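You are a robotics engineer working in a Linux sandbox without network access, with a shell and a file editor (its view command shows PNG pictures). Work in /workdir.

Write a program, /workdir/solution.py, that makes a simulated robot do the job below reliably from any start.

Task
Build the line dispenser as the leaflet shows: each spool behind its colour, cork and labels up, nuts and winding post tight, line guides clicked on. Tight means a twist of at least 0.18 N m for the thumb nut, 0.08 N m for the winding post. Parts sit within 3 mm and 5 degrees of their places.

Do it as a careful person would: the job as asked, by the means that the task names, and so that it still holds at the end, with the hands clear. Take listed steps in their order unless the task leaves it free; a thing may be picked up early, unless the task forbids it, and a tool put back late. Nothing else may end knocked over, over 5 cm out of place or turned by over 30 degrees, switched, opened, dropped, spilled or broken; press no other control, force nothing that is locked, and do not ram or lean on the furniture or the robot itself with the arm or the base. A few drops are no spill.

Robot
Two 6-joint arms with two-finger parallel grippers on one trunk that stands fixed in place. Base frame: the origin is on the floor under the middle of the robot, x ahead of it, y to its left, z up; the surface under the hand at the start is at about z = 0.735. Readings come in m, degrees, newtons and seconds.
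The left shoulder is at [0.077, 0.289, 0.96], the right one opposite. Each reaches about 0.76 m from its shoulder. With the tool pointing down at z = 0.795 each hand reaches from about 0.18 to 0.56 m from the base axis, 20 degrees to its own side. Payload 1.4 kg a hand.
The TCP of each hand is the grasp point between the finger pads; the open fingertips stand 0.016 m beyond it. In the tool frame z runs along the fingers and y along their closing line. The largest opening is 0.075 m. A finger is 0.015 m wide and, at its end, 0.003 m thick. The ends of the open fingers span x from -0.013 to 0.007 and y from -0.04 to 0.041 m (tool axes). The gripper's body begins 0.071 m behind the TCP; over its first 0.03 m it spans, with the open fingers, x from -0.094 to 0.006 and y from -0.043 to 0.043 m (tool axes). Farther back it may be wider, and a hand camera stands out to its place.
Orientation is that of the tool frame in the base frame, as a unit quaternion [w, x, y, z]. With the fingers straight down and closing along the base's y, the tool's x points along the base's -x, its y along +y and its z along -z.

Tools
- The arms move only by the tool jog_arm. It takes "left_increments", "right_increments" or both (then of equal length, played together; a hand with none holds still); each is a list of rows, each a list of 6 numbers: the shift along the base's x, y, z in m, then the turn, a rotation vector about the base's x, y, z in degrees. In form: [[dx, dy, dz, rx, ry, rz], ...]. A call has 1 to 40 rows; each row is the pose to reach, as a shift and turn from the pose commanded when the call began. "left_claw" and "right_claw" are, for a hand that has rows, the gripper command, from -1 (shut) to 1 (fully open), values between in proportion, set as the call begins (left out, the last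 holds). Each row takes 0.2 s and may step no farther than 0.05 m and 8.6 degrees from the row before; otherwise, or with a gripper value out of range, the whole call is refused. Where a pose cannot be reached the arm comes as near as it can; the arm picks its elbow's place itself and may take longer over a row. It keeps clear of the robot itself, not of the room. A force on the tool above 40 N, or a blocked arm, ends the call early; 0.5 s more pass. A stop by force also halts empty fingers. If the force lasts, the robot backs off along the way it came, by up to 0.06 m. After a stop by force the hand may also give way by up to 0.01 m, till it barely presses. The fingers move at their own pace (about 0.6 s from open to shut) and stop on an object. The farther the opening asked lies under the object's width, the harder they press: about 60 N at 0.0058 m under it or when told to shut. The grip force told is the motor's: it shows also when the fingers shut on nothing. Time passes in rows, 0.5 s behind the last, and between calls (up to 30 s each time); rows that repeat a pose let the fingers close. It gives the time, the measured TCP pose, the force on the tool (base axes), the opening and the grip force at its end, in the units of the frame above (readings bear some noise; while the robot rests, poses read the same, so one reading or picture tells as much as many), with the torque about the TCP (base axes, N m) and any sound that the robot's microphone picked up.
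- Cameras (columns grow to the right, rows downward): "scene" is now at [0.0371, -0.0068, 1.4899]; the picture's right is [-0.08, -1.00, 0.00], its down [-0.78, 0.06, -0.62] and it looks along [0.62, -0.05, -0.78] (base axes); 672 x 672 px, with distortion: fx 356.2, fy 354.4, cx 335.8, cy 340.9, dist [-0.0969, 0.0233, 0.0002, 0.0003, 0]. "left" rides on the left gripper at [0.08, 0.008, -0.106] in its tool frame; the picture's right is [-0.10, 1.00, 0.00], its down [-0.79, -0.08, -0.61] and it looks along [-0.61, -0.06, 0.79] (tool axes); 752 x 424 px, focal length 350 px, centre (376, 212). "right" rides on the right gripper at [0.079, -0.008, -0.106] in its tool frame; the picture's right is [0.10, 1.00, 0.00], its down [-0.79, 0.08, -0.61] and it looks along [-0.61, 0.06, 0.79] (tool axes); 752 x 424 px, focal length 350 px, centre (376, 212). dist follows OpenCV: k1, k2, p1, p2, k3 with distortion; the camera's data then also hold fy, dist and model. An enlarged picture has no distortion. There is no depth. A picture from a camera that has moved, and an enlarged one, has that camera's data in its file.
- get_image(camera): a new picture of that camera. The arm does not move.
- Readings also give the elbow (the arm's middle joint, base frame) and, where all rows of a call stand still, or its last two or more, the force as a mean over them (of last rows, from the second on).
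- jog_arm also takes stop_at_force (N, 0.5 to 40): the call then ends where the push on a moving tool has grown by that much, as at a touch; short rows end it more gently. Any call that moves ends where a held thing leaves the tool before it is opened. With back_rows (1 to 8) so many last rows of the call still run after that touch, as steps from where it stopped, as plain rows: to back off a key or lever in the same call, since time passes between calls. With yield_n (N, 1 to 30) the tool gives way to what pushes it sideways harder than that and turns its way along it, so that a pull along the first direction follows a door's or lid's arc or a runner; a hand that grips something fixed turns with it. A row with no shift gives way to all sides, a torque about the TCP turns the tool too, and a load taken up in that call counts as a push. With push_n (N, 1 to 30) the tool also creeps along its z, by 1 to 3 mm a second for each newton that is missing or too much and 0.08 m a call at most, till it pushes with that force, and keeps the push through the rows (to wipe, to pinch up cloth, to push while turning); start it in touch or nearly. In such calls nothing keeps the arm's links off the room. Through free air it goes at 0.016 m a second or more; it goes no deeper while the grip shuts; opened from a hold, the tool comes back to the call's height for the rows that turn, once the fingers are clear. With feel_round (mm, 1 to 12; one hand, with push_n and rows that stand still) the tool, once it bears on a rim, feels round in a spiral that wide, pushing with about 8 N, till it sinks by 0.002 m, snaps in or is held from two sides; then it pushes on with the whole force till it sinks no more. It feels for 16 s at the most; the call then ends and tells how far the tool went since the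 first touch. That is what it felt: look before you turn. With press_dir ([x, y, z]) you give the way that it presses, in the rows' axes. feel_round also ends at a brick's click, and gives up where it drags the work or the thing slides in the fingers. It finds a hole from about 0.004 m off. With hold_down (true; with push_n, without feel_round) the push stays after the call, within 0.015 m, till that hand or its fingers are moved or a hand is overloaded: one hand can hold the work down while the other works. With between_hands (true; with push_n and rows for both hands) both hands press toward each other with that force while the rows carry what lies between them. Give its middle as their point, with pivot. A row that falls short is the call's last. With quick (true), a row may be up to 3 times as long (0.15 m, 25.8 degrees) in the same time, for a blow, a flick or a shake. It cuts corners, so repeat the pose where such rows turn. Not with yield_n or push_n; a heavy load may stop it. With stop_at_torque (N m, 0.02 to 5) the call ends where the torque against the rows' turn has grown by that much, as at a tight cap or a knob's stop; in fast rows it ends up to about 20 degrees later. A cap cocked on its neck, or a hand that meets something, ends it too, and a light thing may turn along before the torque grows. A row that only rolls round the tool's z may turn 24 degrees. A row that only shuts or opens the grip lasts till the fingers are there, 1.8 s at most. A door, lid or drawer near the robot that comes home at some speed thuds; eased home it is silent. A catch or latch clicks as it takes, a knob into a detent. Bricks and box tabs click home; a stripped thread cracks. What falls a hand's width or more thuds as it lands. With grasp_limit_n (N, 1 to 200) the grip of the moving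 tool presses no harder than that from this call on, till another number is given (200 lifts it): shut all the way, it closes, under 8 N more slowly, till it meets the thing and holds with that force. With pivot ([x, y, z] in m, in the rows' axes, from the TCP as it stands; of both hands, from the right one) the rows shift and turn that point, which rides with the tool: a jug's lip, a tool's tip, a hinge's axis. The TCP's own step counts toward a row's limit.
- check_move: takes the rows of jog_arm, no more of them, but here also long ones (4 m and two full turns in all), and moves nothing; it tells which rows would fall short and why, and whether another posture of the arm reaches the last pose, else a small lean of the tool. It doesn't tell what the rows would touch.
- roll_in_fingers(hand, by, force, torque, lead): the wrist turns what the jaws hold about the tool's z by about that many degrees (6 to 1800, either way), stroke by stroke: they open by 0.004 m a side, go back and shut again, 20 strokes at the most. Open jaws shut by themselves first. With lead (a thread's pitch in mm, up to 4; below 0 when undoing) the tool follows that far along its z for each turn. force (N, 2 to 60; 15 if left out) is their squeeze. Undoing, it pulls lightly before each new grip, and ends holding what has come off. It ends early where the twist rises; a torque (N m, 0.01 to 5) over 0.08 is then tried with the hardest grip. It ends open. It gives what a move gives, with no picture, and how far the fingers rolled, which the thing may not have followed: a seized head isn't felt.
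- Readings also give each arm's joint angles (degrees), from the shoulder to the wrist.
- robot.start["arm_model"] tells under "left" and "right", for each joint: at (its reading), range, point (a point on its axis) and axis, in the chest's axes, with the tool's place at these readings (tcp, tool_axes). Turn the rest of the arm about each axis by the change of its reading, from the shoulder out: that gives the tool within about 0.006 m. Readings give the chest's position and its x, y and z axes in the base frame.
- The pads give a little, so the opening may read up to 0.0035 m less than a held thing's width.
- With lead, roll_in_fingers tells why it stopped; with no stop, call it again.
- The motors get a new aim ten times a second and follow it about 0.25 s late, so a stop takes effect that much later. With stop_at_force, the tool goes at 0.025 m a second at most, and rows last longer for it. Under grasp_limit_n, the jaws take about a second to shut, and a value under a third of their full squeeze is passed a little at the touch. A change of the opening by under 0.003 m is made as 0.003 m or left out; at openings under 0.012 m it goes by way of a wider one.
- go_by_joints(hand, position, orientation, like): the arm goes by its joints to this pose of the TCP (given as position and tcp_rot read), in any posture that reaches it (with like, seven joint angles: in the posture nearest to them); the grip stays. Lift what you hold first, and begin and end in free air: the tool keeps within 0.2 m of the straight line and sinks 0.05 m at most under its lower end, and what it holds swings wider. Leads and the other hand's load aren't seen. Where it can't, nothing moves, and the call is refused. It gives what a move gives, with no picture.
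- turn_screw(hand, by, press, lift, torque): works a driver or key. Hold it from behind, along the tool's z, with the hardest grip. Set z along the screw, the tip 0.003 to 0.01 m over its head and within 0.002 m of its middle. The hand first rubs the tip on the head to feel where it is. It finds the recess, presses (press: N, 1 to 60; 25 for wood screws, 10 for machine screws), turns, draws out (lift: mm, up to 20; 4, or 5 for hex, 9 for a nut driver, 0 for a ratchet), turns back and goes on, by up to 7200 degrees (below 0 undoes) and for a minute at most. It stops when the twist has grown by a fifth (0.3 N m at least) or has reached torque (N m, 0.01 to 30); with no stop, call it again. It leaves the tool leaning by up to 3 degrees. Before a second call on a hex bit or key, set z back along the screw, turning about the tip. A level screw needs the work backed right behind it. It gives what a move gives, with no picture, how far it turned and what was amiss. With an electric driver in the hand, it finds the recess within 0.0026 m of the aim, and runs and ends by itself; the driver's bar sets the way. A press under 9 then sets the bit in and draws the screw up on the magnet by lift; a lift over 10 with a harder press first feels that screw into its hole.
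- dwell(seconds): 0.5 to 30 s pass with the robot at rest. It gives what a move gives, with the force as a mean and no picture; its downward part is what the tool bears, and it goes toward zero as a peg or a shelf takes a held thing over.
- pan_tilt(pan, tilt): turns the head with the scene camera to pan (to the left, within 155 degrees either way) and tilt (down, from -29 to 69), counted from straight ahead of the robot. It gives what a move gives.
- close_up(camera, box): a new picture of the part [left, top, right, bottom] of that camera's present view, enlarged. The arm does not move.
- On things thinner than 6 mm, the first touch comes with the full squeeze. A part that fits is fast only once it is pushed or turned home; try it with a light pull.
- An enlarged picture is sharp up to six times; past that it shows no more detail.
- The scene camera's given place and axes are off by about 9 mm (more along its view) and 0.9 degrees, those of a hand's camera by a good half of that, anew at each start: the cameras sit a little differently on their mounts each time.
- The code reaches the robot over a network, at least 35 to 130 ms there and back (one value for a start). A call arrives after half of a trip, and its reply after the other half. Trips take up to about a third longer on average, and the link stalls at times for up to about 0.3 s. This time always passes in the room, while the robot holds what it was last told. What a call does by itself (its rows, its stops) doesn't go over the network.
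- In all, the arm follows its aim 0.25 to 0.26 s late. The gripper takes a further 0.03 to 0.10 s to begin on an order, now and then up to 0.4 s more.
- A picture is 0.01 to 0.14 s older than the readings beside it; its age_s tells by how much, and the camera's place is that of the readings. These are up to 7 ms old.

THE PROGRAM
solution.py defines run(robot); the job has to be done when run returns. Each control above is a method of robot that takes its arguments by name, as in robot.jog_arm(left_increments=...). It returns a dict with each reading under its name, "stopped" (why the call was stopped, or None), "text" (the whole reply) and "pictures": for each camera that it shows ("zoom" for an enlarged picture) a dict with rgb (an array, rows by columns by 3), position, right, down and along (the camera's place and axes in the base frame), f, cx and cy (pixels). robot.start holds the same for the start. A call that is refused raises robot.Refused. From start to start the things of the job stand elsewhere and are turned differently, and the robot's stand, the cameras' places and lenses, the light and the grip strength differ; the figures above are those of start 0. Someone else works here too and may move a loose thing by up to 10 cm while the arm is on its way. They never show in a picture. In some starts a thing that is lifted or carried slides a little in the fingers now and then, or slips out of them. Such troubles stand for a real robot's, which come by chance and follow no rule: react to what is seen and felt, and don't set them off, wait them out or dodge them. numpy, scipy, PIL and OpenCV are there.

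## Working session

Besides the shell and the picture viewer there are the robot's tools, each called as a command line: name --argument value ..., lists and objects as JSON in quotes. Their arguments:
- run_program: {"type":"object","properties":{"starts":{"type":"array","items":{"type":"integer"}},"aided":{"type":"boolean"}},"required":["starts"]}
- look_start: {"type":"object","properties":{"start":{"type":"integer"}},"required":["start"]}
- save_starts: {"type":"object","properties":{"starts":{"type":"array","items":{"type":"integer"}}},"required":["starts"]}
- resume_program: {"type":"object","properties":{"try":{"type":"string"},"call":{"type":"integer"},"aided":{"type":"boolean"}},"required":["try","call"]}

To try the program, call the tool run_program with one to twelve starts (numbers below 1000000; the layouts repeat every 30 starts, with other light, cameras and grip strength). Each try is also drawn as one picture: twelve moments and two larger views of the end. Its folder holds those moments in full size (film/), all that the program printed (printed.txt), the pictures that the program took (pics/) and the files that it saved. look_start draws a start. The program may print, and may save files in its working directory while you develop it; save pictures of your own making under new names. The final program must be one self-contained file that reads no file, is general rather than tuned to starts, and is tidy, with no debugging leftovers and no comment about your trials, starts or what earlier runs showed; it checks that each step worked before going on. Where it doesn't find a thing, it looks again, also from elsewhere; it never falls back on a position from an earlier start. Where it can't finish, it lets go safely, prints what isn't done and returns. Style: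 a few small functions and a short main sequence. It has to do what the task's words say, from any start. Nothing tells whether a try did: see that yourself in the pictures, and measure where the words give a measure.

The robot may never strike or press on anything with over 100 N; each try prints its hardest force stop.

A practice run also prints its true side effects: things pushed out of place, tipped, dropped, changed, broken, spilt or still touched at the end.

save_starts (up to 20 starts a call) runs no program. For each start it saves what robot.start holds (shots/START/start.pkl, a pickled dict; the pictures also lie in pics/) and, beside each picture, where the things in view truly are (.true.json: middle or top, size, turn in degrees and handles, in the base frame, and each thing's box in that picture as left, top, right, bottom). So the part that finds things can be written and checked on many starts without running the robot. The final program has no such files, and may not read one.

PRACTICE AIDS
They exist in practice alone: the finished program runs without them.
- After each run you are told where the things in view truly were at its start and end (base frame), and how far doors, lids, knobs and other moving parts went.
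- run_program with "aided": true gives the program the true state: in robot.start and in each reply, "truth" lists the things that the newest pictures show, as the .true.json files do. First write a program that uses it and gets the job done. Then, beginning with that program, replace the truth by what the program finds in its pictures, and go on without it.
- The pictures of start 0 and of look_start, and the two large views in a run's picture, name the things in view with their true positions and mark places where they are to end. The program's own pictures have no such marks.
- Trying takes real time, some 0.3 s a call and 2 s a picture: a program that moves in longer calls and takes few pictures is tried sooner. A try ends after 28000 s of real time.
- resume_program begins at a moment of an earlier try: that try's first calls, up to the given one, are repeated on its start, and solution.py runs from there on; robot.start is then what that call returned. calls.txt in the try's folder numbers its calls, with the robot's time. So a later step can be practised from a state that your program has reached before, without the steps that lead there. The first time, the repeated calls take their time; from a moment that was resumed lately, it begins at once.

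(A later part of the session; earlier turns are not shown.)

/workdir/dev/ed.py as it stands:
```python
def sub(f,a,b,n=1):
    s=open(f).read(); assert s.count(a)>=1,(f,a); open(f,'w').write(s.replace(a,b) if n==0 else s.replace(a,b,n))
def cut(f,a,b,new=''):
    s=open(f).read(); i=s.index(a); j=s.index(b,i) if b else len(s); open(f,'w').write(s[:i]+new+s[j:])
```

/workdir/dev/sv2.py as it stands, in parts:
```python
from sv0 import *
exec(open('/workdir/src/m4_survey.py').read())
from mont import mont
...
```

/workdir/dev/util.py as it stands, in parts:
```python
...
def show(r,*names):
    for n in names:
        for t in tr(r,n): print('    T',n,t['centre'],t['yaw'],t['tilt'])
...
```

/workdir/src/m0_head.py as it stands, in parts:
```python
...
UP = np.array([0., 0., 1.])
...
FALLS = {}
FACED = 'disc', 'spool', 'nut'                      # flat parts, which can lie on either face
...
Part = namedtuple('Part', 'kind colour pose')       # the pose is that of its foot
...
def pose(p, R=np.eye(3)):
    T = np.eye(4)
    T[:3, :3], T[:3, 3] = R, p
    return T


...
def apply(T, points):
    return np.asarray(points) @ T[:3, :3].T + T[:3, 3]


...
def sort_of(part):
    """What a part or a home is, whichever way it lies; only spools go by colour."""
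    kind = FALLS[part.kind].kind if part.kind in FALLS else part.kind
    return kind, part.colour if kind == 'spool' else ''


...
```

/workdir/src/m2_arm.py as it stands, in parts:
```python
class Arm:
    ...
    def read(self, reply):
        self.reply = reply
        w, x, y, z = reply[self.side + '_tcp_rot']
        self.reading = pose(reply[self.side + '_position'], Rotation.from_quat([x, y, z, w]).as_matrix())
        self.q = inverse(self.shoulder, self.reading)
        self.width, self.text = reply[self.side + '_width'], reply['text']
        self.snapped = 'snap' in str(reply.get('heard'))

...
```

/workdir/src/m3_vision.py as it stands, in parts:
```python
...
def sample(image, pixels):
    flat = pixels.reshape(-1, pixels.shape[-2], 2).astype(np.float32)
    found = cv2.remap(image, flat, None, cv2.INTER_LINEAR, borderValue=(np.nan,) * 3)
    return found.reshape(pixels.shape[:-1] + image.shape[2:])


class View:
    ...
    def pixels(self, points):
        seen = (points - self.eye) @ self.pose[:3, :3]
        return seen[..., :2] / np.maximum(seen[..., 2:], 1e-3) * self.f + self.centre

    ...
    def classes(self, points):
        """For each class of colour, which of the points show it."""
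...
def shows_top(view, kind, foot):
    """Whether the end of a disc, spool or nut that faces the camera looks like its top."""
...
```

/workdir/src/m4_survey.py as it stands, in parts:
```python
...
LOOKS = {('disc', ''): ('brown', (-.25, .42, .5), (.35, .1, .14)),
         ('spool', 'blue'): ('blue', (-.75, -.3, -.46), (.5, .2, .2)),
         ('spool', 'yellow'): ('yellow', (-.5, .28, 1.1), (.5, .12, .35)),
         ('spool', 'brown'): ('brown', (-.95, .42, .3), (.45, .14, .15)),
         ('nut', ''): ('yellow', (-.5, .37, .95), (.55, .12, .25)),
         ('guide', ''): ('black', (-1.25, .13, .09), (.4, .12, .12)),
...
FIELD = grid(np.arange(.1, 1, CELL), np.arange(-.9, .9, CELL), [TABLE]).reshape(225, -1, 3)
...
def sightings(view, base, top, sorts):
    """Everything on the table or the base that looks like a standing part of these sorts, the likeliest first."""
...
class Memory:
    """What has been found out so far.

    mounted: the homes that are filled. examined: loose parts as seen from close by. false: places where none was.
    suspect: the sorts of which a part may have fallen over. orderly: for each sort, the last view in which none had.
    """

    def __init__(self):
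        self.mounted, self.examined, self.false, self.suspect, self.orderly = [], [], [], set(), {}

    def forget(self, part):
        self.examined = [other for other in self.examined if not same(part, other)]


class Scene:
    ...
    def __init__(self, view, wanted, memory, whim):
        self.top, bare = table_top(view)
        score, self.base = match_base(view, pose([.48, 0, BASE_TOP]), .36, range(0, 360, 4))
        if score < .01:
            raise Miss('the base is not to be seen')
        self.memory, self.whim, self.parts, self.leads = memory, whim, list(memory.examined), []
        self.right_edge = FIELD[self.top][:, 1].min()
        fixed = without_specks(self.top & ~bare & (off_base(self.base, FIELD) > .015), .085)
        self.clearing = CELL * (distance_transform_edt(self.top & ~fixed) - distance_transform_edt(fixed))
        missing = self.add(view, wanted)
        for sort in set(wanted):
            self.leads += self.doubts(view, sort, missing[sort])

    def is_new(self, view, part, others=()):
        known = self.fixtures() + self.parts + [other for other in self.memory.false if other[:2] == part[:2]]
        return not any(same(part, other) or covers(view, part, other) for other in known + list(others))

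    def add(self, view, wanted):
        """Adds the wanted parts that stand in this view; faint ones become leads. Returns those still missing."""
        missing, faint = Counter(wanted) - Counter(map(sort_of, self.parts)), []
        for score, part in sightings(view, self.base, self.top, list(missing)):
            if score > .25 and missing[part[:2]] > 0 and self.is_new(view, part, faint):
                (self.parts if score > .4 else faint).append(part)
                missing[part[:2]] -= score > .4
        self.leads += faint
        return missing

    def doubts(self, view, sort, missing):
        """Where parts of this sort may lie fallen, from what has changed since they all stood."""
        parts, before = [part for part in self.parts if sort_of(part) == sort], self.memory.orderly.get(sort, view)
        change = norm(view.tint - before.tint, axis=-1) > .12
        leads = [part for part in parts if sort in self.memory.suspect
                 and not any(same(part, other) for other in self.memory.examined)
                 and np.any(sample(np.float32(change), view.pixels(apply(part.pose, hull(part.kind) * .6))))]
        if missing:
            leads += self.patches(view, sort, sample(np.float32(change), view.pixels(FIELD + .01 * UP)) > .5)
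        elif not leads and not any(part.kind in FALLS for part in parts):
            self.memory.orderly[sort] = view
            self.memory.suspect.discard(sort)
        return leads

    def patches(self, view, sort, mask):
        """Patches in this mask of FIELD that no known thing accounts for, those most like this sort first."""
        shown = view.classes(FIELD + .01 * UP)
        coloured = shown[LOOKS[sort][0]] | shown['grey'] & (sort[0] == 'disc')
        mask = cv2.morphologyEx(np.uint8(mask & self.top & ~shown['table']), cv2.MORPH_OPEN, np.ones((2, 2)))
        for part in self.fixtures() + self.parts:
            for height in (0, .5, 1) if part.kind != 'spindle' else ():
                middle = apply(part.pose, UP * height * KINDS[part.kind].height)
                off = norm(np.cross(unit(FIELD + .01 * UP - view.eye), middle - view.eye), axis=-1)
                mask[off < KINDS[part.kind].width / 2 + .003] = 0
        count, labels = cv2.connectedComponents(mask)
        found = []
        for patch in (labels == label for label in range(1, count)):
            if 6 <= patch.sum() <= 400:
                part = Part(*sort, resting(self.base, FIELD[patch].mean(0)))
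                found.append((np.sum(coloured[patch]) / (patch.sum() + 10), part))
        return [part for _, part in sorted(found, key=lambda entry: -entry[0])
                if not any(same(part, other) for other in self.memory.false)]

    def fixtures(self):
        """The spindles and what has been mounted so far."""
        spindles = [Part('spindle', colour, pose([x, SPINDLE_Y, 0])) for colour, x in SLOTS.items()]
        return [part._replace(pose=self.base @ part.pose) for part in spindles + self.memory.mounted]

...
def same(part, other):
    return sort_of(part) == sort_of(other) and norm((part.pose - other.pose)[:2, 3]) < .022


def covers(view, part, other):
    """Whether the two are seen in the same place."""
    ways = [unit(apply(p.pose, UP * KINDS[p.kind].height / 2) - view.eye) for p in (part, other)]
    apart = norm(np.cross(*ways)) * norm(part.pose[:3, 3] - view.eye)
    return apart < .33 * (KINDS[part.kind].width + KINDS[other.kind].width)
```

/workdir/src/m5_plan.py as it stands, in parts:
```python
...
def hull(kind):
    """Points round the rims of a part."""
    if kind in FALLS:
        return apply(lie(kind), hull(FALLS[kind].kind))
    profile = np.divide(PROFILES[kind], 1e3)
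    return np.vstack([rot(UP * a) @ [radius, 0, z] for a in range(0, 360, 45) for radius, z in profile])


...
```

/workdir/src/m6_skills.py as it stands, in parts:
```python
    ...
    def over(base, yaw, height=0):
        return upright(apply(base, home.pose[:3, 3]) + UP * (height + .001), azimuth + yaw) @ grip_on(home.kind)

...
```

```bash
cd /workdir/src; cat m6_skills.py m7_main.py
```

```text
# ---------------------------------------------------------------- seeing with the hands

STANDING = .003, .003, .005, .02, .02, .1        # how far the rough pose of a loose part may be off


def fingertip(view, shade, hand, side, opening):
    """The pixel of one dark fingertip, or None where it does not stand out."""
    xs, ys = np.arange(.034, -.022, -.0002), side * (opening / 2 + np.arange(-.014, .024, .0002))
    pixels = view.pixels(apply(hand, grid(xs, ys, [.016]))).reshape(len(xs), -1, 2)
    dark = cv2.morphologyEx(np.uint8(sample(shade, pixels) < .66), cv2.MORPH_OPEN, np.ones((5, 5)))
    patches = cv2.connectedComponents(dark)[1]
    if not patches.any():
        return None
    finger = patches == np.bincount(patches[patches > 0]).argmax()
    end = finger.any(1).argmax()
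    if not 0 < end < len(xs) - 20 or not 0 < finger[end + 4].sum() <= 28:
        return None
    return pixels[end, round(np.flatnonzero(finger[end + 4]).mean())]


def find_camera_error(arm):
    """How the camera truly sits on the hand, from where it sees the fingertips at three openings."""
    shots, tips, pixels = [], [], []
    for opening in (.075, .05, .025):
        arm.play([arm.aim], opening)
        view = arm.look()
        grey = cv2.GaussianBlur(view.rgb.mean(-1), (0, 0), .7)
        shots.append((grey / np.median(grey[:140]), arm.width))
    behind = np.maximum(np.max([grey for grey, _ in shots], 0), .8)
    for grey, opening in shots:
        for side in (-1, 1):
            pixel = fingertip(view, grey / behind, arm.hand, side, opening)
            if pixel is not None:
                tips.append([.0065, side * (opening / 2 + .0015), .014])
                pixels.append(pixel)
    if len(tips) < 5:
        return None
    camera = inv(arm.hand) @ view.pose

    def error(x):
        return camera @ pose(x[:3] / 1e3, rot(x[3:])) @ inv(camera)

    def misses(x):
        return view.pixels(apply(arm.hand @ inv(error(x)), tips)) - pixels

    x = least_squares(lambda x: np.r_[misses(x).ravel() / .4, x / [5, 5, 7, .6, .8, .8]], np.zeros(6),
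                      loss='soft_l1').x
    note('cal', arm.side, x, abs(misses(x)).max(1))  #D
    return error(x) @ arm.camera_error if np.sort(abs(misses(x)).max(1))[4] < 1 else None


def find_base(arm, guess, span=0):
    """The base as the hand's camera sees it. With span, it is first sought that far round the guess."""
    view = arm.look()
    if span:
        guess = match_base(view, guess, span, range(-8, 9, 4))[1]
    T, support = fit(view, 'base', guess, [.02, .02, .02, arm.lean_doubt, arm.lean_doubt, .1], (24, 16, 8, 4, 3))
    keep(view, 'base', guess, T, support)  #D
    if support < 40 or T[2, 2] < .98:
        raise Miss('the base is not where it was')
    T = arm.level(T, BASE_TOP, lean=True)
    arm.lean_doubt = max(.004, arm.lean_doubt * min(1, 40 / support))
    note('base', support, T[:2, 3] * 1e3, heading(T[:3, 0]), 'lean', arm.lean[:2], 'sag', arm.sag * 1e3)  #D
    return T


def find_part(view, part, span, heights, doubt, turns=range(-18, 19, 6)):
    """The exact pose of a part that is within span of its pose, at about one of these heights over it."""
    score, T = max((match_part(view, part.kind, raised(part.pose, height), span, turns)
                    for height in heights), key=lambda match: match[0])
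    T, support = fit(view, part.kind, T, doubt, [int(reach * (view.f / 350) ** .7) for reach in (4, 3, 2)])
    note(part.kind, 'score', score, support, 'moved', (T[:3, 3] - part.pose[:3, 3]) * 1e3, rvec(T[:3, :3] @ part.pose[:3, :3].T))  #D
    keep(view, part.kind, part.pose, T, support)  #D
    if score < .33 or support < 35:
        raise Miss(f'the {part.kind} is not where it was')
    return T


def find_standing(arm, part, T, span):
    """A loose part as the hand's camera sees it, sought within span of T."""
    view = arm.look(None if span else apply(inv(arm.hand) @ T, UP * KINDS[part.kind].height / 2))
    heights = (0, -.008, .008) if span else (0, -.005, .005)
    seen = find_part(view, part._replace(pose=T), span or .01, heights, STANDING)
    if span and likeness(view, part._replace(pose=seen), 1) < .4:
        raise Miss(f'the {part.kind} has the wrong colour')
    seen = arm.level(seen, T[2, 3])
    return pose(seen[:3, 3], T[:3, :3]) if part.kind in FALLS and not span else seen


def find_held(arm):
    """Measures the pose of the carried part in the tool frame anew, since it may have slid."""
    part = arm.load
    view, expected = arm.look(apply(arm.held, UP * KINDS[part.kind].height / 2)), arm.hand @ arm.held
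    if part.kind == 'guide':                # as dark as the fingers, it shows clearly only at its ends
        search = 0, np.arange(-.008, .0081, .001), [.0002, .0002, .003, .002, .002, .002]
    else:
        search = .008, (0, -.006, .006), [.004, .004, .005, .06, .06, .02]
    seen = find_part(view, part._replace(pose=expected), *search, turns=(0,))
    if part.kind in FACED and not shows_top(view, part.kind, seen):
        raise Miss(f'the {part.kind} is upside down')
    note('held', (inv(arm.hand) @ seen)[:3, 3] * 1e3, 'w', arm.width, truth(arm, part.kind, seen))  #D
    arm.held = inv(arm.hand) @ seen


def look_at(arm, T, height, short, turn=0):
    """Holds the open hand that high over T and that far short of it, with T in view ahead of the fingers.

    turn: by how much the camera is to look across the line from the shoulder, where T is near enough for that.
    """
    yaw = arm.azimuth(T) + turn * np.clip((.6 - arm.radius(T)) / .15, 0, 1)
    way = rot(UP * yaw)[:, 0]
    place = pose(T[:3, 3] + UP * height - way * short)
    place = pose(rot(UP * arm.azimuth(place))[:, 0] * (np.clip(arm.radius(place), .22, .42) - arm.radius(place))) @ place
    place[0, 3] = max(place[0, 3], TRUNK + .11)
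    tilt = np.degrees(np.arctan2((T - place)[:3, 3] @ way + .08, height + .106)) - 29
    arm.travel(pose(place[:3, 3], facing(yaw, np.clip(tilt, -20, 35))), opening=.075)


def examine(arm, scene, lead):
    """Looks from close by whether a part of this sort is at this place, and how it lies."""
    look_at(arm, lead.pose, .115, .02, np.random.uniform(-20, 20) * scene.whim)
    wide, close = arm.look(), arm.look(apply(inv(arm.hand) @ lead.pose, UP * .01))
    keep(wide, 'wide ' + lead.kind + ':' + lead.colour, lead.pose, lead.pose, 0)  #D
    keep(close, 'close ' + lead.kind + ':' + lead.colour, lead.pose, lead.pose, 0)  #D
    part = how_it_lies(wide, close, sort_of(lead), pose(lead.pose[:3, 3]))
    note('EXAMINED', part and part.kind, truth(arm, lead.kind, lead.pose))  #D
    new = part and not any(same(part, other) for other in scene.fixtures() + scene.memory.examined)
    if new:
        T = resting(scene.base, part.pose[:3, 3], heading(part.pose[:3, 0]))
        scene.memory.examined.append(part._replace(pose=T))
    if not new or not same(part, lead):
        scene.memory.false.append(lead)
    return np.zeros(3)


def search(arm, scene, home, place):
    """Looks round a place with the hand's camera for a part that the survey does not show."""
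    scene.memory.false.clear()
    look_at(arm, place, .2, .12)
    view, sort, count = arm.look(), sort_of(home), len(scene.parts)
    scene.add(view, [sort])
    leads = scene.parts[count:] + scene.patches(view, sort, view.classes(FIELD + .01 * UP)[LOOKS[sort][0]])
    for lead in leads[:5]:
        examine(arm, scene, lead)
        if sort in map(sort_of, scene.memory.examined):
            return np.zeros(3)
    raise Miss(f'no {home.kind} is to be seen')


def get_ready(arm, scene):
    """Learns how the camera sits and how the arm leans. Returns how far off the survey was."""
    for y in (.27, .2, .36):
        arm.go(pose([.27, y * np.sign(arm.shoulder[1]), .87], facing(0, -18)))
        error = find_camera_error(arm)
        if error is not None:
            arm.camera_error = error
            break
    look_at(arm, scene.base, .17, .1)
    with suppress(Miss):
        return find_base(arm, find_base(arm, scene.base, .06))[:3, 3] - scene.base[:3, 3]
    return np.zeros(3)


# ---------------------------------------------------------------- handling

def hover(arm, goal, T, locate, within):
    """Settles the hand at goal(T), with T measured anew by locate until the two agree. Returns T."""
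    for attempt in range(8):
        arm.settle(goal(T))
        try:
            T = locate(T, 0)
        except Miss:
            T = locate(T, .03)
        off = arm.hand[:3, 3] - goal(T)[:3, 3], rvec(arm.hand[:3, :3] @ goal(T)[:3, :3].T)
        note('  off', off[0] * 1e3, off[1])  #D
        if max(norm(off[0][:2]) / within, abs(off[0][2]) / .005, norm(off[1]) / 2) < 1 + attempt / 5:
            return T
    raise Miss('the hand does not come to rest in its place')


def first_sight(arm, hand, locate, opening):
    """Looks at a thing from well above the pose hand, and from farther back if need be."""
    T = hand
    for _ in range(2):
        T = pose(hand[:3, 3], arm.nearest(T)[:3, :3])
        T = T @ pose(UP * min(-.09, (CRUISE - T[2, 3]) / T[2, 2]))
    arm.travel(T, opening=opening)
    try:
        return locate()
    except Miss:
        arm.go(pose(rot(UP * arm.azimuth(T)) @ [-.03, .02, .02]) @ arm.hand)
        return locate()


def seize(arm, part, grip, locate):
    """Closes the hand round a thing whose pose locate measures. Returns that pose."""
    kind = KINDS[part.kind]
    T = first_sight(arm, part.pose @ grip, lambda: locate(part.pose, .035), opening_for(part.kind))
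    arm.travel(T @ grip, max(CRUISE - .025, (T @ grip)[2, 3] + kind.height - kind.hold + .02))
    T = hover(arm, lambda T: raised(T @ grip, kind.height - kind.hold + .015), T, locate, .0025)
    for attempt in range(4):
        off = (arm.hand - T @ grip)[:3, 3]
        note('  creep', off * 1e3)  #D
        if attempt > 1 and off[2] > .006:
            raise Miss(f'something is in the way beside the {part.kind}')
        if abs(off[2]) > .0015 or norm(off) > .003:
            arm.creep(T @ grip)
    arm.shut(kind.squeeze)
    note('shut', arm.width, (inv(T @ grip) @ arm.hand)[:3, 3] * 1e3)  #D
    if not .5 * kind.width < arm.width < kind.width + .003:
        raise Miss(f'the {part.kind} is not between the fingers')
    return T


def pick_up(arm, part, grip):
    """Lifts a loose part. Returns how far it stood from where it was expected."""
    T = seize(arm, part, grip, lambda T, span: find_standing(arm, part, T, span))
    arm.load, arm.held = part._replace(pose=T), inv(arm.hand) @ T
    if part.kind not in ROUND:              # the pads turn it square
        arm.held = pose(arm.held[:3, 3], inv(grip)[:3, :3])
    arm.held[1, 3] = 0
    arm.glide(UP * .03)
    return T[:3, 3] - part.pose[:3, 3]


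def carry(arm, scene, T):
    """Brings the carried part to T, no higher than it takes to pass over what stands on the way."""
    shape = np.vstack([gripper(arm.width), apply(arm.held, hull(arm.load.kind))])
    things = [part for part in scene.fixtures() + scene.parts if norm((part.pose - arm.load.pose)[:2, 3]) > .03]
    way = [arm.corrected(P) for P in [arm.reading] + arm.route(arm.reading, arm.joints(T @ inv(arm.held)), .03)]
    way = [pose([max(0, TRUNK - apply(P, shape)[:, 0].min()), 0, 0]) @ P for P in way]
    lifts = maximum_filter1d([headroom(apply(P, shape), things) for P in way], 3)
    lifts[[0, -1]] = np.maximum(lifts[[0, -1]], 0)
    arm.go(*(raised(P, lift) for P, lift in zip(way, lifts)))


def put_down(arm, scene, T):
    """Stands the carried part on the table at T, feeling for the table."""
    kind = arm.load.kind
    carry(arm, scene, raised(T, .025))
    arm.settle(raised(T @ inv(arm.held), .018))
    for _ in range(9):
        before = arm.hand[2, 3]
        arm.shift(-.006 * UP)
        if before - arm.hand[2, 3] < .002:
            break
    note('down', (arm.hand @ arm.held)[:3, 3] * 1e3, truth(arm, kind, arm.hand @ arm.held, True))  #D
    arm.let_go(.02, KINDS[kind].height + .02)


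def shift_part(arm, scene, part, grip, target):
    off = pick_up(arm, part, grip)
    put_down(arm, scene, pose(off) @ target)
    return off


def turn_up(arm, scene, part, grip, target):
    """Turns a fallen part upright; one that was overturned, only as far as onto its rim."""
    off, kind = shift_part(arm, scene, part, grip, target), fallen(sort_of(part)[0], 90)
    if FALLS[part.kind].tip > 110:
        foot = pose(off) @ target @ lie(part.kind)
        middle = apply(foot, UP * FALLS[kind].middle)
        scene.memory.examined.append(Part(kind, part.colour, resting(scene.base, middle, heading(foot[:3, 2]))))
    scene.memory.suspect.add(sort_of(part))
    return off


def push_on(arm, base):
    """Lowers the lined-up part onto its pin, feeling for the hole if need be. Returns whether it went on."""
    def height():
        return (inv(base) @ arm.hand @ arm.held)[2, 3]

    def press(force, farther=0):
        arm.press(raised(start, arm.hand[2, 3] - start[2, 3] - farther), force)
        note('  press', force, 'h', height() * 1e3, 'xy', (arm.hand - start)[:2, 3] * 1e3)  #D

    start, kind = arm.hand, KINDS[arm.load.kind]
    t0 = arm.reply['time']  #D
    arm.shift(UP * (kind.pin - .003 - height()), .003)
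    press(3)
    if height() > kind.pin - .004 and not arm.snapped:
        arm.feel_in(18 if arm.load.kind == 'guide' else 4)
        note('  felt h', height() * 1e3, (arm.hand - start)[:3, 3] * 1e3, round(arm.reply['time'] - t0), arm.snapped)  #D
        if height() > kind.pin - .004 and not arm.snapped:
            return False
        start = arm.hand
    if arm.load.kind == 'guide':
        for force in (8, 12, 16, 20, 24):
            if not arm.snapped:
                press(force)
        return arm.snapped
    for _ in range(3):
        if height() > kind.rest + .002:
            press(1, height() - kind.rest)
    return True


def mount(arm, scene, part, grip, home):
    """Takes a loose part, puts it on its pin and sees that it sits there."""
    kind = KINDS[part.kind]
    off = pick_up(arm, part, grip)
    over_pin = raised(home.pose, kind.pin - kind.seat + .006)
    carry(arm, scene, raised(scene.base @ over_pin, .015))
    base = find_base(arm, scene.base, .035)
    find_held(arm)
    for _ in range(3):
        base = hover(arm, lambda T: T @ over_pin @ inv(arm.held), base, lambda T, span: find_base(arm, T, span), .001)
        note('lined', truth(arm, part.kind, arm.hand @ arm.held, False, inv(base) @ arm.hand @ arm.held))  #D
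        if push_on(arm, base):
            break
        arm.glide(UP * max(.01, (base @ over_pin - arm.hand @ arm.held)[2, 3] + .01))
        arm.aim_anew()
        with suppress(Miss):
            find_held(arm)
    else:
        raise Miss(f'the {part.kind} does not go onto its pin')
    arm.let_go(.009, CRUISE - arm.hand[2, 3])
    confirm(arm, scene, home, base)
    return off


def confirm(arm, scene, home, base):
    """Counts a part as mounted if it is seen in its place."""
    rest = KINDS[home.kind].rest
    if abs(height_on_pin(arm, home, base, rest) - rest) > .004:
        raise Miss(f'the {home.kind} does not sit in its place')
    scene.memory.mounted.append(home)


def inspect(arm, scene, home):
    """After a mounting that went wrong: looks whether the part is on its pin all the same."""
    T = scene.base @ home.pose
    arm.travel(upright(T[:3, 3], arm.azimuth(T)) @ grip_on(home.kind), CRUISE + .02)
    base = find_base(arm, scene.base, .035)
    with suppress(Miss):
        confirm(arm, scene, home, base)
    return base[:3, 3] - scene.base[:3, 3]


def height_on_pin(arm, home, base, expected):
    """How high over the base a part is seen on its pin. If it doesn't show, the hand looks from elsewhere."""
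    T, start = raised(home.pose, expected - home.pose[2, 3]), arm.hand
    for aside in ((0, 0, 0), (-.03, 0, .02), (0, .03, .02), (0, -.03, .02)):
        arm.go(pose(rot(UP * arm.azimuth(start)) @ aside) @ start, opening=.075)
        try:
            base = find_base(arm, base, .015)
            view = arm.look(apply(inv(arm.hand) @ base @ T, UP * KINDS[home.kind].height / 2))
            seen = find_part(view, home._replace(pose=base @ T), .001, np.arange(-.008, .012, .001),
                             [.0005, .0005, .004, .02, .02, .05], turns=(0,))
        except Miss:
            continue
        note('sits', (inv(base) @ seen - home.pose)[:3, 3] * 1e3, truth(arm, home.kind, base @ T, False, inv(base) @ seen))  #D
        return (inv(base) @ seen)[2, 3]
    raise Miss(f'the {home.kind} is not on its pin')


def tighten(arm, scene, home):
    """Screws a nut or the post down, stroke by stroke, until two strokes running meet its seat."""
    kind, base, stops = KINDS[home.kind], scene.base, 0
    azimuth = arm.azimuth(base @ home.pose)

    def over(base, yaw, height=0):
        return upright(apply(base, home.pose[:3, 3]) + UP * (height + .001), azimuth + yaw) @ grip_on(home.kind)

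    arm.travel(over(base, 0), CRUISE + .02, opening=kind.width + .035)
    base = find_base(arm, base, .035)
    off = base[:3, 3] - scene.base[:3, 3]
    arm.go(over(base, 100, .04))
    for stroke in range(24):
        for attempt in range(4):
            arm.settle(over(base, 100))
            if attempt == 0 and stroke % 4 == 0:
                base = find_base(arm, base, .015)
            if norm((arm.hand - over(base, 100))[:3, 3]) < .003:
                break
        arm.shut(kind.squeeze)
        if arm.width < .5 * kind.width:
            raise Miss(f'the {home.kind} is not between the fingers')
        q6 = arm.q[5]  #D
        stops = stops + 1 if arm.roll(200, 10, sink=.002, stop_at_torque=TIGHT[home.kind]) else 0
        note('stroke', stroke, attempt, 'w', arm.width, 'rolled', arm.q[5] - q6, 'stops', stops, (arm.hand - over(base, 100))[:3, 3] * 1e3)  #D
        arm.let_go(.035, .015 if stops < 2 else CRUISE + .02 - arm.hand[2, 3])
        if stops == 2:
            break
        arm.roll(wrap(heading(-arm.aim[:3, 0]) - azimuth) - 100, 22)
    arm.go(over(base, 0, .06))
    if stops < 2 or height_on_pin(arm, home, base, kind.seat) > kind.seat + .0045:
        raise Miss(f'the {home.kind} is not tight')
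    return off


def haul(arm, scene, handle, grip, way):
    """Draws the base over the table by one of its spindles."""
    at = inv(scene.base) @ handle.pose
    T = seize(arm, handle, grip, lambda T, span: find_base(arm, T @ inv(at), span) @ at)
    start, length = arm.reading, norm(way)
    for _ in range(int(length / .01) + 12):
        done, strain = (arm.reading - start)[:3, 3] @ unit(way), inverse(arm.shoulder, arm.aim) - arm.q
        note('  haul', done * 1e3, (arm.reading - start)[:3, 3] * 1e3, inverse(arm.shoulder, arm.aim) - arm.q, arm.width)  #D
        if done > length + .006 or abs(strain).max() > 25:
            break
        ahead = pose(unit(way) * (done + .02)) @ start
        ahead[:3, :3] = rot(UP * (arm.azimuth(ahead) - arm.azimuth(start))) @ start[:3, :3]
        arm.play(arm.route(arm.aim, inverse(arm.shoulder, ahead) + strain, .02))
    arm.let_go(.02, .06)
    return T[:3, 3] - handle.pose[:3, 3]


def rake(arm, scene, part, tilt, roll, pull):
    """Draws a part along with the tip of the shut fingers on its top."""
    def tip_on(T):
        return rake_on(arm, part._replace(pose=T), tilt, roll)

    def locate(T, span):
        return find_standing(arm, part, T, span)

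    arm.travel(pose(unit(pull) * .03) @ tip_on(part.pose), opening=.004)
    T = hover(arm, lambda T: raised(tip_on(T), .02), locate(part.pose, .035), locate, .004)
    arm.glide((tip_on(T) - arm.hand)[:3, 3] - .002 * UP)
    arm.glide(-.002 * UP, -5 * UP)
    start = arm.hand
    while (arm.hand - start)[:3, 3] @ unit(pull) < norm(pull) and start[2, 3] - arm.hand[2, 3] < .005:
        before = arm.hand
        arm.glide(unit(pull) * .02, unit(pull) * 2.5 - 5 * UP)
        note('  rake', (arm.hand - start)[:3, 3] * 1e3, truth(arm, part.kind, arm.hand, True))  #D
        if norm((arm.hand - before)[:3, 3]) < .004:
            break
    arm.glide(UP * .06)
    return T[:3, 3] - part.pose[:3, 3]


def back_out(arm, scene):
    """After a miss: takes back what is still carried, and gets the open hand clear."""
    with suppress(Miss):
        if arm.load and arm.width > .4 * KINDS[arm.load.kind].width:
            arm.glide(UP * .01)
            arm.aim_anew()
            put_down(arm, scene, arm.load.pose)
    arm.let_go(.02, max(.01, CRUISE - arm.hand[2, 3]))

# ---------------------------------------------------------------- the job

class Job:
    """The two arms, what they have found out, and what is known about the head camera's error."""

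    def __init__(self, robot):
        self.robot, self.memory, self.offset = robot, Memory(), np.zeros(3)
        self.arms = [Arm(robot, side, shoulder) for side, shoulder in zip(('left', 'right'), SHOULDERS)]
        self.arms[0].other, self.arms[1].other = self.arms[::-1]
        self.unready, self.right_edge = list(self.arms), 0
        robot.pan_tilt(pan=0, tilt=58)

    def park(self):
        """Swings both arms out of the view; the right one stays over the table, clear of what is beside it."""
        swing = np.degrees(np.arcsin(np.clip((-self.right_edge - .32) / .27, 0, .87)))
        for arm, azimuth, radius in zip(self.arms, (60, -swing), (.26, .22)):
            T = pose(arm.shoulder + rot(UP * azimuth) @ [radius, 0, -.01], facing(azimuth))
            if norm((arm.aim - arm.corrected(T, -1))[:3]) > .05:
                try:
                    arm.travel(T, CRUISE + .02, opening=.075)
                except Miss:                # the other arm may be in its way
                    arm.other.go(raised(arm.other.hand, .1))
                    arm.aim_anew()
                    raise

    def survey(self, whim=0):
        self.park()
        wanted = [sort_of(home) for home in homes()[len(self.memory.mounted):]]
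        scene = Scene(panorama(self.robot, pose(self.offset)), wanted, self.memory, whim)
        self.right_edge = min(self.right_edge, scene.right_edge)
        note('SCENE', self.right_edge, scene.base[:2, 3] * 1e3, heading(scene.base[:3, 0]), len(scene.parts), 'of', len(wanted), 'offset', self.offset * 1e3, clock(self.robot))  #D
        return scene

    def make(self, move, scene):
        """Makes a move and learns from it how far off the survey was."""
        note('MOVE', move.skill.__name__, move.details[0].side, *describe(move))  #D
        arm, *details = move.details
        moved = details[:1] if move.skill in (mount, shift_part, turn_up, rake) else []
        for part in moved:
            self.memory.forget(part)
        try:
            self.offset += move.skill(arm, scene, *details) / 2
        except Miss:
            self.memory.suspect.update(map(sort_of, moved))
            back_out(arm, scene)
            raise

    def next_move(self, scene, home, unsure, misses):
        def by_nearest_arm(T, skill, *details):
            return Move(0, skill, (min(self.arms, key=lambda arm: arm.radius(T)), *details), [], None)

        if self.unready:
            return Move(0, get_ready, [self.unready.pop(0)], [], None)
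        if unsure:
            return by_nearest_arm(scene.base @ home.pose, inspect, home)
        if home.kind in TIGHT and self.is_on(home):
            return plan_hauling(self.arms, scene) or by_nearest_arm(scene.base @ home.pose, tighten, home)
        for lead in scene.leads:
            return by_nearest_arm(lead.pose, examine, lead)
        if sort_of(home) not in map(sort_of, scene.parts):
            places = [scene.base] + [pose([x, y, TABLE]) for x in (.33, .58) for y in (.3, -.3, 0)]
            return by_nearest_arm(places[misses % 7], search, home, places[misses % 7])
        return plan(self.arms, scene, home)

    def is_on(self, home):
        return any(part[:2] == home[:2] for part in self.memory.mounted)

    def finish(self, home):
        """Works until this part is mounted and, if it is to be, tight. Returns what stood in the way."""
        misses, unsure = [], False
        for _ in range(60):
            try:
                mark(self)  #D
                scene = self.survey(min(3, len(misses) / 2))
                move = self.next_move(scene, home, unsure, len(misses))
                unsure = move.skill is mount
                self.make(move, scene)
                unsure = False
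                if move.skill is tighten or home.kind not in TIGHT and self.is_on(home):
                    return None
            except (Miss, self.robot.Refused) as miss:
                note('MISS', miss)  #D
                misses.append(miss)
                if len(misses) == 16:
                    break
        return misses[-1] if misses else 'it takes too many moves'


def run(robot):
    job, steps = Job(robot), homes()
    for done, home in enumerate(steps):
        trouble = job.finish(home)
        if trouble:
            print(f'Stopped: {trouble}. Not done:', ', '.join(f'{p.colour} {p.kind}'.strip() for p in steps[done:]))
            break
    else:
        print('The line dispenser is built.')
    with suppress(Miss, robot.Refused):
        job.park()
```

```bash
cd /workdir/src; cat dbg.py mk.py xdrop.py; cat ../dev/sm.sh ../dev/ld.py ../dev/ht.py ../dev/ed.py
```

```text
# ---- development only ----
import pickle as _pk, traceback as _tb
np.set_printoptions(precision=2, suppress=True, linewidth=200)
_NAME=dict(disc='brake disc',spool='suture spool',nut='thumb nut',guide='line guide',post='winding post')
_KEPT=[]; _R=[]; _F=open('notes.txt','w')
def note(*a): print(*[round(float(x),4 if abs(x)<.08 else 2) if isinstance(x,(float,np.floating)) else x for x in a],flush=True,file=_F)
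def clock(r): return f't={r.time} call={r.n} pics={r.pics}'
def keep(view,kind,guess,T,n): _KEPT.append(dict(pic=_R[0].pics,call=_R[0].n,pose=view.pose,f=view.f,centre=view.centre,kind=kind,guess=guess,T=T,n=n,truth=_R[0].truth))
def describe(m):
    out=[]
    for d in m.details[1:]:
        if isinstance(d,Part): out+=[d.kind,d.colour,d.pose[:2,3]*1e3,round(float(heading(d.pose[:3,0])))]
        elif isinstance(d,np.ndarray) and d.shape==(4,4): out+=['tilt',round(np.degrees(np.arccos(-d[2,2])))] if d[2,2]<0 else ['to',d[:2,3]*1e3]
        else: out.append(d)
    return out
def truth(arm,kind,T,fresh=False,rel=None):
    r=_R[0]; kind=FALLS[kind].kind if kind in FALLS else kind
    if not r.aided: return ''
    if fresh: arm.look()
    ts=[t for t in r.truth or [] if t['name']==_NAME[kind]]
    if not ts: return 'T none'
    t=min(ts,key=lambda t:norm(np.array(t['centre'])-T[:3,3])); b=[x for x in r.truth if x['name']=='dispenser base']
    if rel is not None and b:
        B=upright([*b[0]['centre'][:2],BASE_TOP],b[0]['yaw']); c=apply(inv(B),t['centre'])-UP*KINDS[kind].height/2
        return f"T-est {(c-rel[:3,3])*1e3} tilt {t['tilt']} yaw {wrap(t['yaw']-b[0]['yaw'],180)}"
    return f"T {t['centre']} tilt {t['tilt']}"
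class _Rec:
    def __init__(s,robot):
        s.r=robot; s.start=robot.start; s.Refused=robot.Refused; s.n=globals().get('CALL0',0); s.pics=0; s.time=0; s.truth=robot.start.get('truth'); s.aided=s.truth is not None; s.log=[]
    def __getattr__(s,name):
        f=getattr(s.r,name)
        def g(**kw):
            s.n+=1
            try: res=f(**kw)
            except s.Refused as e: note('REFUSED',name,str(e)[:300]); s.n-=1; raise
            s.pics+=len(res.get('pictures') or {}); s.time=res.get('time',s.time)
            if res.get('pictures'): s.truth=res.get('truth')
            for l in res['text'].split('\n'):
                if 'heard' in l or 'out of reach' in l or (l.startswith('stopped') and 'torque grew' not in l): note('  !!',s.n,l[:200])
            s.log.append((s.n,name,{k:v for k,v in kw.items() if 'increments' not in k},{k:v for k,v in res.items() if k not in('pictures','text')},{c:{k:v for k,v in p.items() if k!='rgb'} for c,p in (res.get('pictures') or {}).items()}))
            return res
        return g
_MARKS={}
def mark(job):
    r=_R[0]; arms=[{k:(v if k!='camera' else dict(v.__dict__,rgb=np.zeros((424,752,0)))) for k,v in a.__dict__.items() if k not in('robot','other')} for a in job.arms]
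    d={k:v for k,v in job.__dict__.items() if k not in('robot','arms','unready','memory')}
    _MARKS[r.n]=_pk.dumps(dict(arms=arms,job=d,memory={k:v if k=='suspect' else [tuple(p) for p in v] for k,v in job.memory.__dict__.items() if k!='orderly'},unready=len(job.unready))); note('---- mark',r.n)
_run=run
def run(robot):
    global Job,homes
    r=_Rec(robot); _R.append(r)
    try:
        if 'STATE' not in globals(): return _run(r)
        S=_pk.loads(STATE); job=Job.__new__(Job); job.__dict__.update(S['job']); job.robot=r; job.arms=[]
        for d in S['arms']:
            a=Arm.__new__(Arm); a.__dict__.update(d); a.robot=r; a.camera=View.__new__(View); a.camera.__dict__.update(d['camera']); job.arms.append(a)
        job.memory=Memory(); job.memory.__dict__.update({k:v if k=='suspect' else [Part(*p) for p in v] for k,v in S.get('memory',dict(mounted=S.get('mounted'))).items()}); job.unready=job.arms[2-S['unready']:]; job.arms[0].other,job.arms[1].other=job.arms[::-1]
        if 'experiment' in globals(): return experiment(job)
        for home in homes()[len(job.memory.mounted):][:globals().get('STEPS',99)]:
            t=job.finish(home)
            if t: print('Stopped',t); break
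        job.park()
    finally:
        note('END',clock(r)); _pk.dump(dict(log=r.log,kept=_KEPT,marks=_MARKS),open('log.pkl','wb'))
"""mk.py final | dev [RUN CALL [STEPS]] [x=experiment.py]"""
import sys,re,pickle,glob,py_compile
src=''.join(open(f).read() for f in sorted(glob.glob('/workdir/src/m[0-9]_*.py')))
args=[a for a in sys.argv[2:] if '=' not in a]
if sys.argv[1]=='final': src=''.join(l for l in src.splitlines(True) if not l.rstrip().endswith('#D'))
else:
    src+=open('/workdir/src/dbg.py').read()
    if args:
        run=sorted(glob.glob(f'/workdir/runs/{args[0]}*'))[0]
        src+=f"STATE={pickle.load(open(run+'/log.pkl','rb'))['marks'][int(args[1])]!r}\nCALL0={int(args[1])}\n"
        if len(args)>2: src+=f'STEPS={args[2]}\n'
    for a in sys.argv[2:]:
        if a.startswith('x='): src+=open(a[2:]).read()
open('/workdir/solution.py','w').write(src); py_compile.compile('/workdir/solution.py',doraise=True); print(len(src.splitlines()),'lines')
_play=Arm.play; _rng=np.random.default_rng()
def _dropping(self,poses,opening=None,**o):
    if self.load and len(poses)>7 and opening is None and not o and _tb.extract_stack()[-3].name=='carry' and _rng.random()<.22:
        k=_rng.integers(2,len(poses)-2); _play(self,poses[:k]); kind=self.load.kind; note('DROP',kind,(self.hand@self.held)[:3,3]*1e3)
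        self.load=None; _play(self,poses[k:k+3],self.width+.005); raise Miss('DROPPED '+kind)
    return _play(self,poses,opening,**o)
Arm.play=_dropping
#!/bin/bash
# sm.sh RUN : one line per start
for d in /workdir/runs/$1*; do echo "== $(basename $d): $(grep -E '^END' $d/notes.txt) | $(tail -1 $d/printed.txt | cut -c1-110)"
python - $d <<'P'
import sys,re
out=[];mark=0
for l in open(sys.argv[1]+'/notes.txt'):
    w=l.split()
    if l.startswith('----'): mark=w[-1]
    if l.startswith('MOVE') and w[1]!='get_ready': out.append(w[2][0]+dict(mount='',shift_part='>',haul='H',rake='R',tighten='T',inspect='?',examine='e',search='s',turn_up='U')[w[1]]+(w[3][0].upper() if w[1]=='mount' else w[3][0]))
    if l.startswith('MISS'): out.append(f'<@{mark} {l[5:60].strip()}>')
    if l.startswith('REFUSED'): out.append('{'+l[:120].strip()+'}')
    if '!!' in l and 'snap' not in l: out.append('{'+l[5:70].strip()+'}')
print(' '.join(out))
P
done
exec(open('/workdir/dev/ch.py').read().split("if __name__=='__main__':\n    ims")[0])
import time
for run in sys.argv[1:]:
  S=panos(run); S=S[2:]
  for (n0,P0),(n1,P1) in list(zip(S,S[1:]))[::2][:11]:
    (a,ta),(b,tb)=build(P0),build(P1)
    new=[t for t in tb or [] if t['name'] in NAME.values() and all(norm(np.array(t['centre'])-o['centre'])>.003 for o in ta)]
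    if len(new)!=1 or new[0]['tilt']<5: continue
    t=new[0]; kind=[k for k in NAME if NAME[k]==t['name']][0]; sort=(kind,'')
    if kind=='spool': sort=max((('spool',c) for c in SLOTS),key=lambda s:b.classes(np.array(t['centre'])+grid(*[np.arange(-.015,.016,.005)]*2))[LOOKS[s][0]].sum())
    m=Memory(); m.orderly[sort]=a; m.suspect.add(sort); t0=time.time()
    sc=Scene(b,[sort]*(3 if kind in('nut','disc','guide') else 1),m,0)
    print(run[4:],n1,kind,t['tilt'],'parts',len(sc.parts),'leads',[round(norm(p.pose[:2,3]-t['centre'][:2])*1e3) for p in sc.leads],f'{time.time()-t0:.0f}s')
exec(open('/workdir/dev/ds.py').read())
def face(view,kind,foot):
    width, height = KINDS[kind][:2]
    ring = np.vstack([np.outer(np.linspace(.25, .41, 12) * width, rot(UP * a)[:, 0]) for a in range(0, 360, 3)])
    pixels = view.pixels(apply(foot, ring + UP * (height-.001)))
    return round(float(np.mean(norm(sample(view.grain, pixels), axis=-1) > .5) if kind!='disc' else np.mean(sample(view.tint, pixels)[:, 1:].sum(1) > .58)),2)
out={k:[] for k in FACED}
for d in sorted(glob.glob('/workdir/runs/03[36]*')):
    run=d.split('/')[-1]
    for k in load(run)['kept']:
        if k['kind'] in FACED and k['f']>500 and k['T'][2,3]>.80: out[k['kind']].append((face(view_of(run,k),k['kind'],k['T']),run[2:],k['call']))
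for k,v in out.items(): v.sort(); print(k,len(v),v[:3],v[len(v)//2],v[-4:])
def sub(f,a,b,n=1):
    s=open(f).read(); assert s.count(a)>=1,(f,a); open(f,'w').write(s.replace(a,b) if n==0 else s.replace(a,b,n))
def cut(f,a,b,new=''):
    s=open(f).read(); i=s.index(a); j=s.index(b,i) if b else len(s); open(f,'w').write(s[:i]+new+s[j:])
```

```bash
cd /workdir/src; python - <<'E'
exec(open('/workdir/dev/ed.py').read())
sub('m6_skills.py',"    if part.kind in FACED and not shows_top(view, part.kind, seen):","    if part.kind in ('disc', 'spool') and not shows_top(view, part.kind, seen):")
cut('m4_survey.py',"        missing = self.add(view, wanted)\n","    def is_new(", '''        missing, faint = self.add(view, wanted)
        for sort in dict.fromkeys(wanted):
            self.leads += self.doubts(view, sort, missing[sort])
        self.leads += [part for part in faint if missing[part[:2]]][:3]

''')
cut('m4_survey.py',"    def add(self, view, wanted):","    def patches(", '''    def add(self, view, wanted):
        """Adds the wanted parts that stand in this view. Returns those still missing, and faint sightings."""
        missing, faint = Counter(wanted) - Counter(map(sort_of, self.parts)), []
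        for score, part in sightings(view, self.base, self.top, list(missing)):
            if score > .25 and missing[part[:2]] > 0 and self.is_new(view, part, faint):
                (self.parts if score > .4 else faint).append(part)
                missing[part[:2]] -= score > .4
        return missing, faint

    def doubts(self, view, sort, missing):
        """Where parts of this sort may lie fallen, from what has changed since they all stood."""
        memory, parts = self.memory, [part for part in self.parts if sort_of(part) == sort]
        change = np.float32(norm(view.tint - memory.orderly.get(sort, view).tint, axis=-1) > .12)
        suspect, leads = [part for part in memory.suspect if sort_of(part) == sort], []
        for part in parts if suspect else ():
            changed = np.any(sample(change, view.pixels(apply(part.pose, hull(part.kind) * .6))))
            if (changed or among(part, suspect)) and not among(part, memory.examined):
                leads.append(part)
        if missing or suspect:
            leads += self.patches(view, sort, sample(change, view.pixels(FIELD + .01 * UP)) > .5, -1 if missing else .2)
        if not (missing or leads or any(part.kind in FALLS for part in parts)):
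            memory.orderly[sort] = view
            memory.suspect = [part for part in memory.suspect if sort_of(part) != sort]
        return leads

''')
sub('m4_survey.py',"def patches(self, view, sort, mask):","def patches(self, view, sort, mask, least=0):")
sub('m4_survey.py','''those most like this sort first."""''','''those most like this sort first.

        least: the share of the sort's colour that they have to show.
        """''')
sub('m4_survey.py','''        return [part for _, part in sorted(found, key=lambda entry: -entry[0])
                if not any(same(part, other) for other in self.memory.false)]''','''        return [part for share, part in sorted(found, key=lambda entry: -entry[0])
                if share >= least and not among(part, self.memory.false)]''')
sub('m4_survey.py',"> .5, -1 if missing else .2)","> .5, 0 if missing else .2)")
sub('m4_survey.py','''def covers(view''','''def among(part, others):
    return any(same(part, other) for other in others)


def covers(view''')
sub('m4_survey.py',"suspect: the sorts of which a part may have fallen over. orderly: for each sort, the last view in which none had.","suspect: parts that may have fallen over. orderly: for each sort, the last view in which none had.")
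sub('m4_survey.py',"= [], [], [], set(), {}","= [], [], [], [], {}")
sub('m6_skills.py',"    new = part and not any(same(part, other) for other in scene.fixtures() + scene.memory.examined)","    new = part and not among(part, scene.fixtures() + scene.memory.examined)")
sub('m6_skills.py',"""    scene.add(view, [sort])
    leads = scene.parts[count:] + scene.patches(view, sort, view.classes(FIELD + .01 * UP)[LOOKS[sort][0]])
""","""    faint = scene.add(view, [sort])[1]
    leads = scene.parts[count:] + scene.patches(view, sort, view.classes(FIELD + .01 * UP)[LOOKS[sort][0]]) + faint
""")
sub('m6_skills.py',"    scene.memory.suspect.add(sort_of(part))","    scene.memory.suspect.append(part)")
sub('m7_main.py',"self.memory.suspect.update(map(sort_of, moved))","self.memory.suspect += moved")
sub('dbg.py',"{k:v if k=='suspect' else [tuple(p) for p in v] for","{k:[tuple(p) for p in v] for")
sub('dbg.py',"{k:v if k=='suspect' else [Part(*p) for p in v] for","{k:[Part(*p) for p in v] for")
sub('../dev/ld.py',"m.suspect.add(sort)","m.suspect.append(Part(*sort,pose([0,0,0])))")
E
python mk.py dev x=xdrop.py; cd ../dev; OMP_NUM_THREADS=1 timeout 500 python ld.py $(ls ../runs | grep ^037 | head -4) 2>&1 | cut -c1-150 | head -50
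```

```text
1811 lines
start1 71 disc 180 parts 3 leads [14] 1s
start1 94 post 97 parts 0 leads [220, 14, 256, 236, 264, 447, 282] 2s
start1 158 guide 76 parts 3 leads [13] 3s
start1 268 guide 90 parts 3 leads [13] 2s
start12 75 guide 90 parts 3 leads [9] 3s
start12 213 nut 180 parts 3 leads [15, 275] 2s
start12 287 post 97 parts 1 leads [14, 186, 32, 225] 2s
start14 94 nut 180 parts 3 leads [19] 1s
start14 143 disc 152 parts 2 leads [24] 1s
start14 166 disc 180 parts 1 leads [26] 1s
start14 192 guide 90 parts 2 leads [27, 63] 4s
start14 215 guide 90 parts 1 leads [27, 212, 22] 3s
start14 262 post 97 parts 0 leads [160, 20, 313, 387] 2s
start15 48 post 97 parts 0 leads [313, 18, 352, 36, 413] 2s
start15 73 nut 40 parts 3 leads [17] 1s
start15 96 guide 90 parts 3 leads [23] 4s
start15 161 guide 90 parts 3 leads [14] 4s
start15 257 guide 90 parts 3 leads [17] 5s
start15 286 nut 90 parts 2 leads [17, 27, 173, 580] 1s
```

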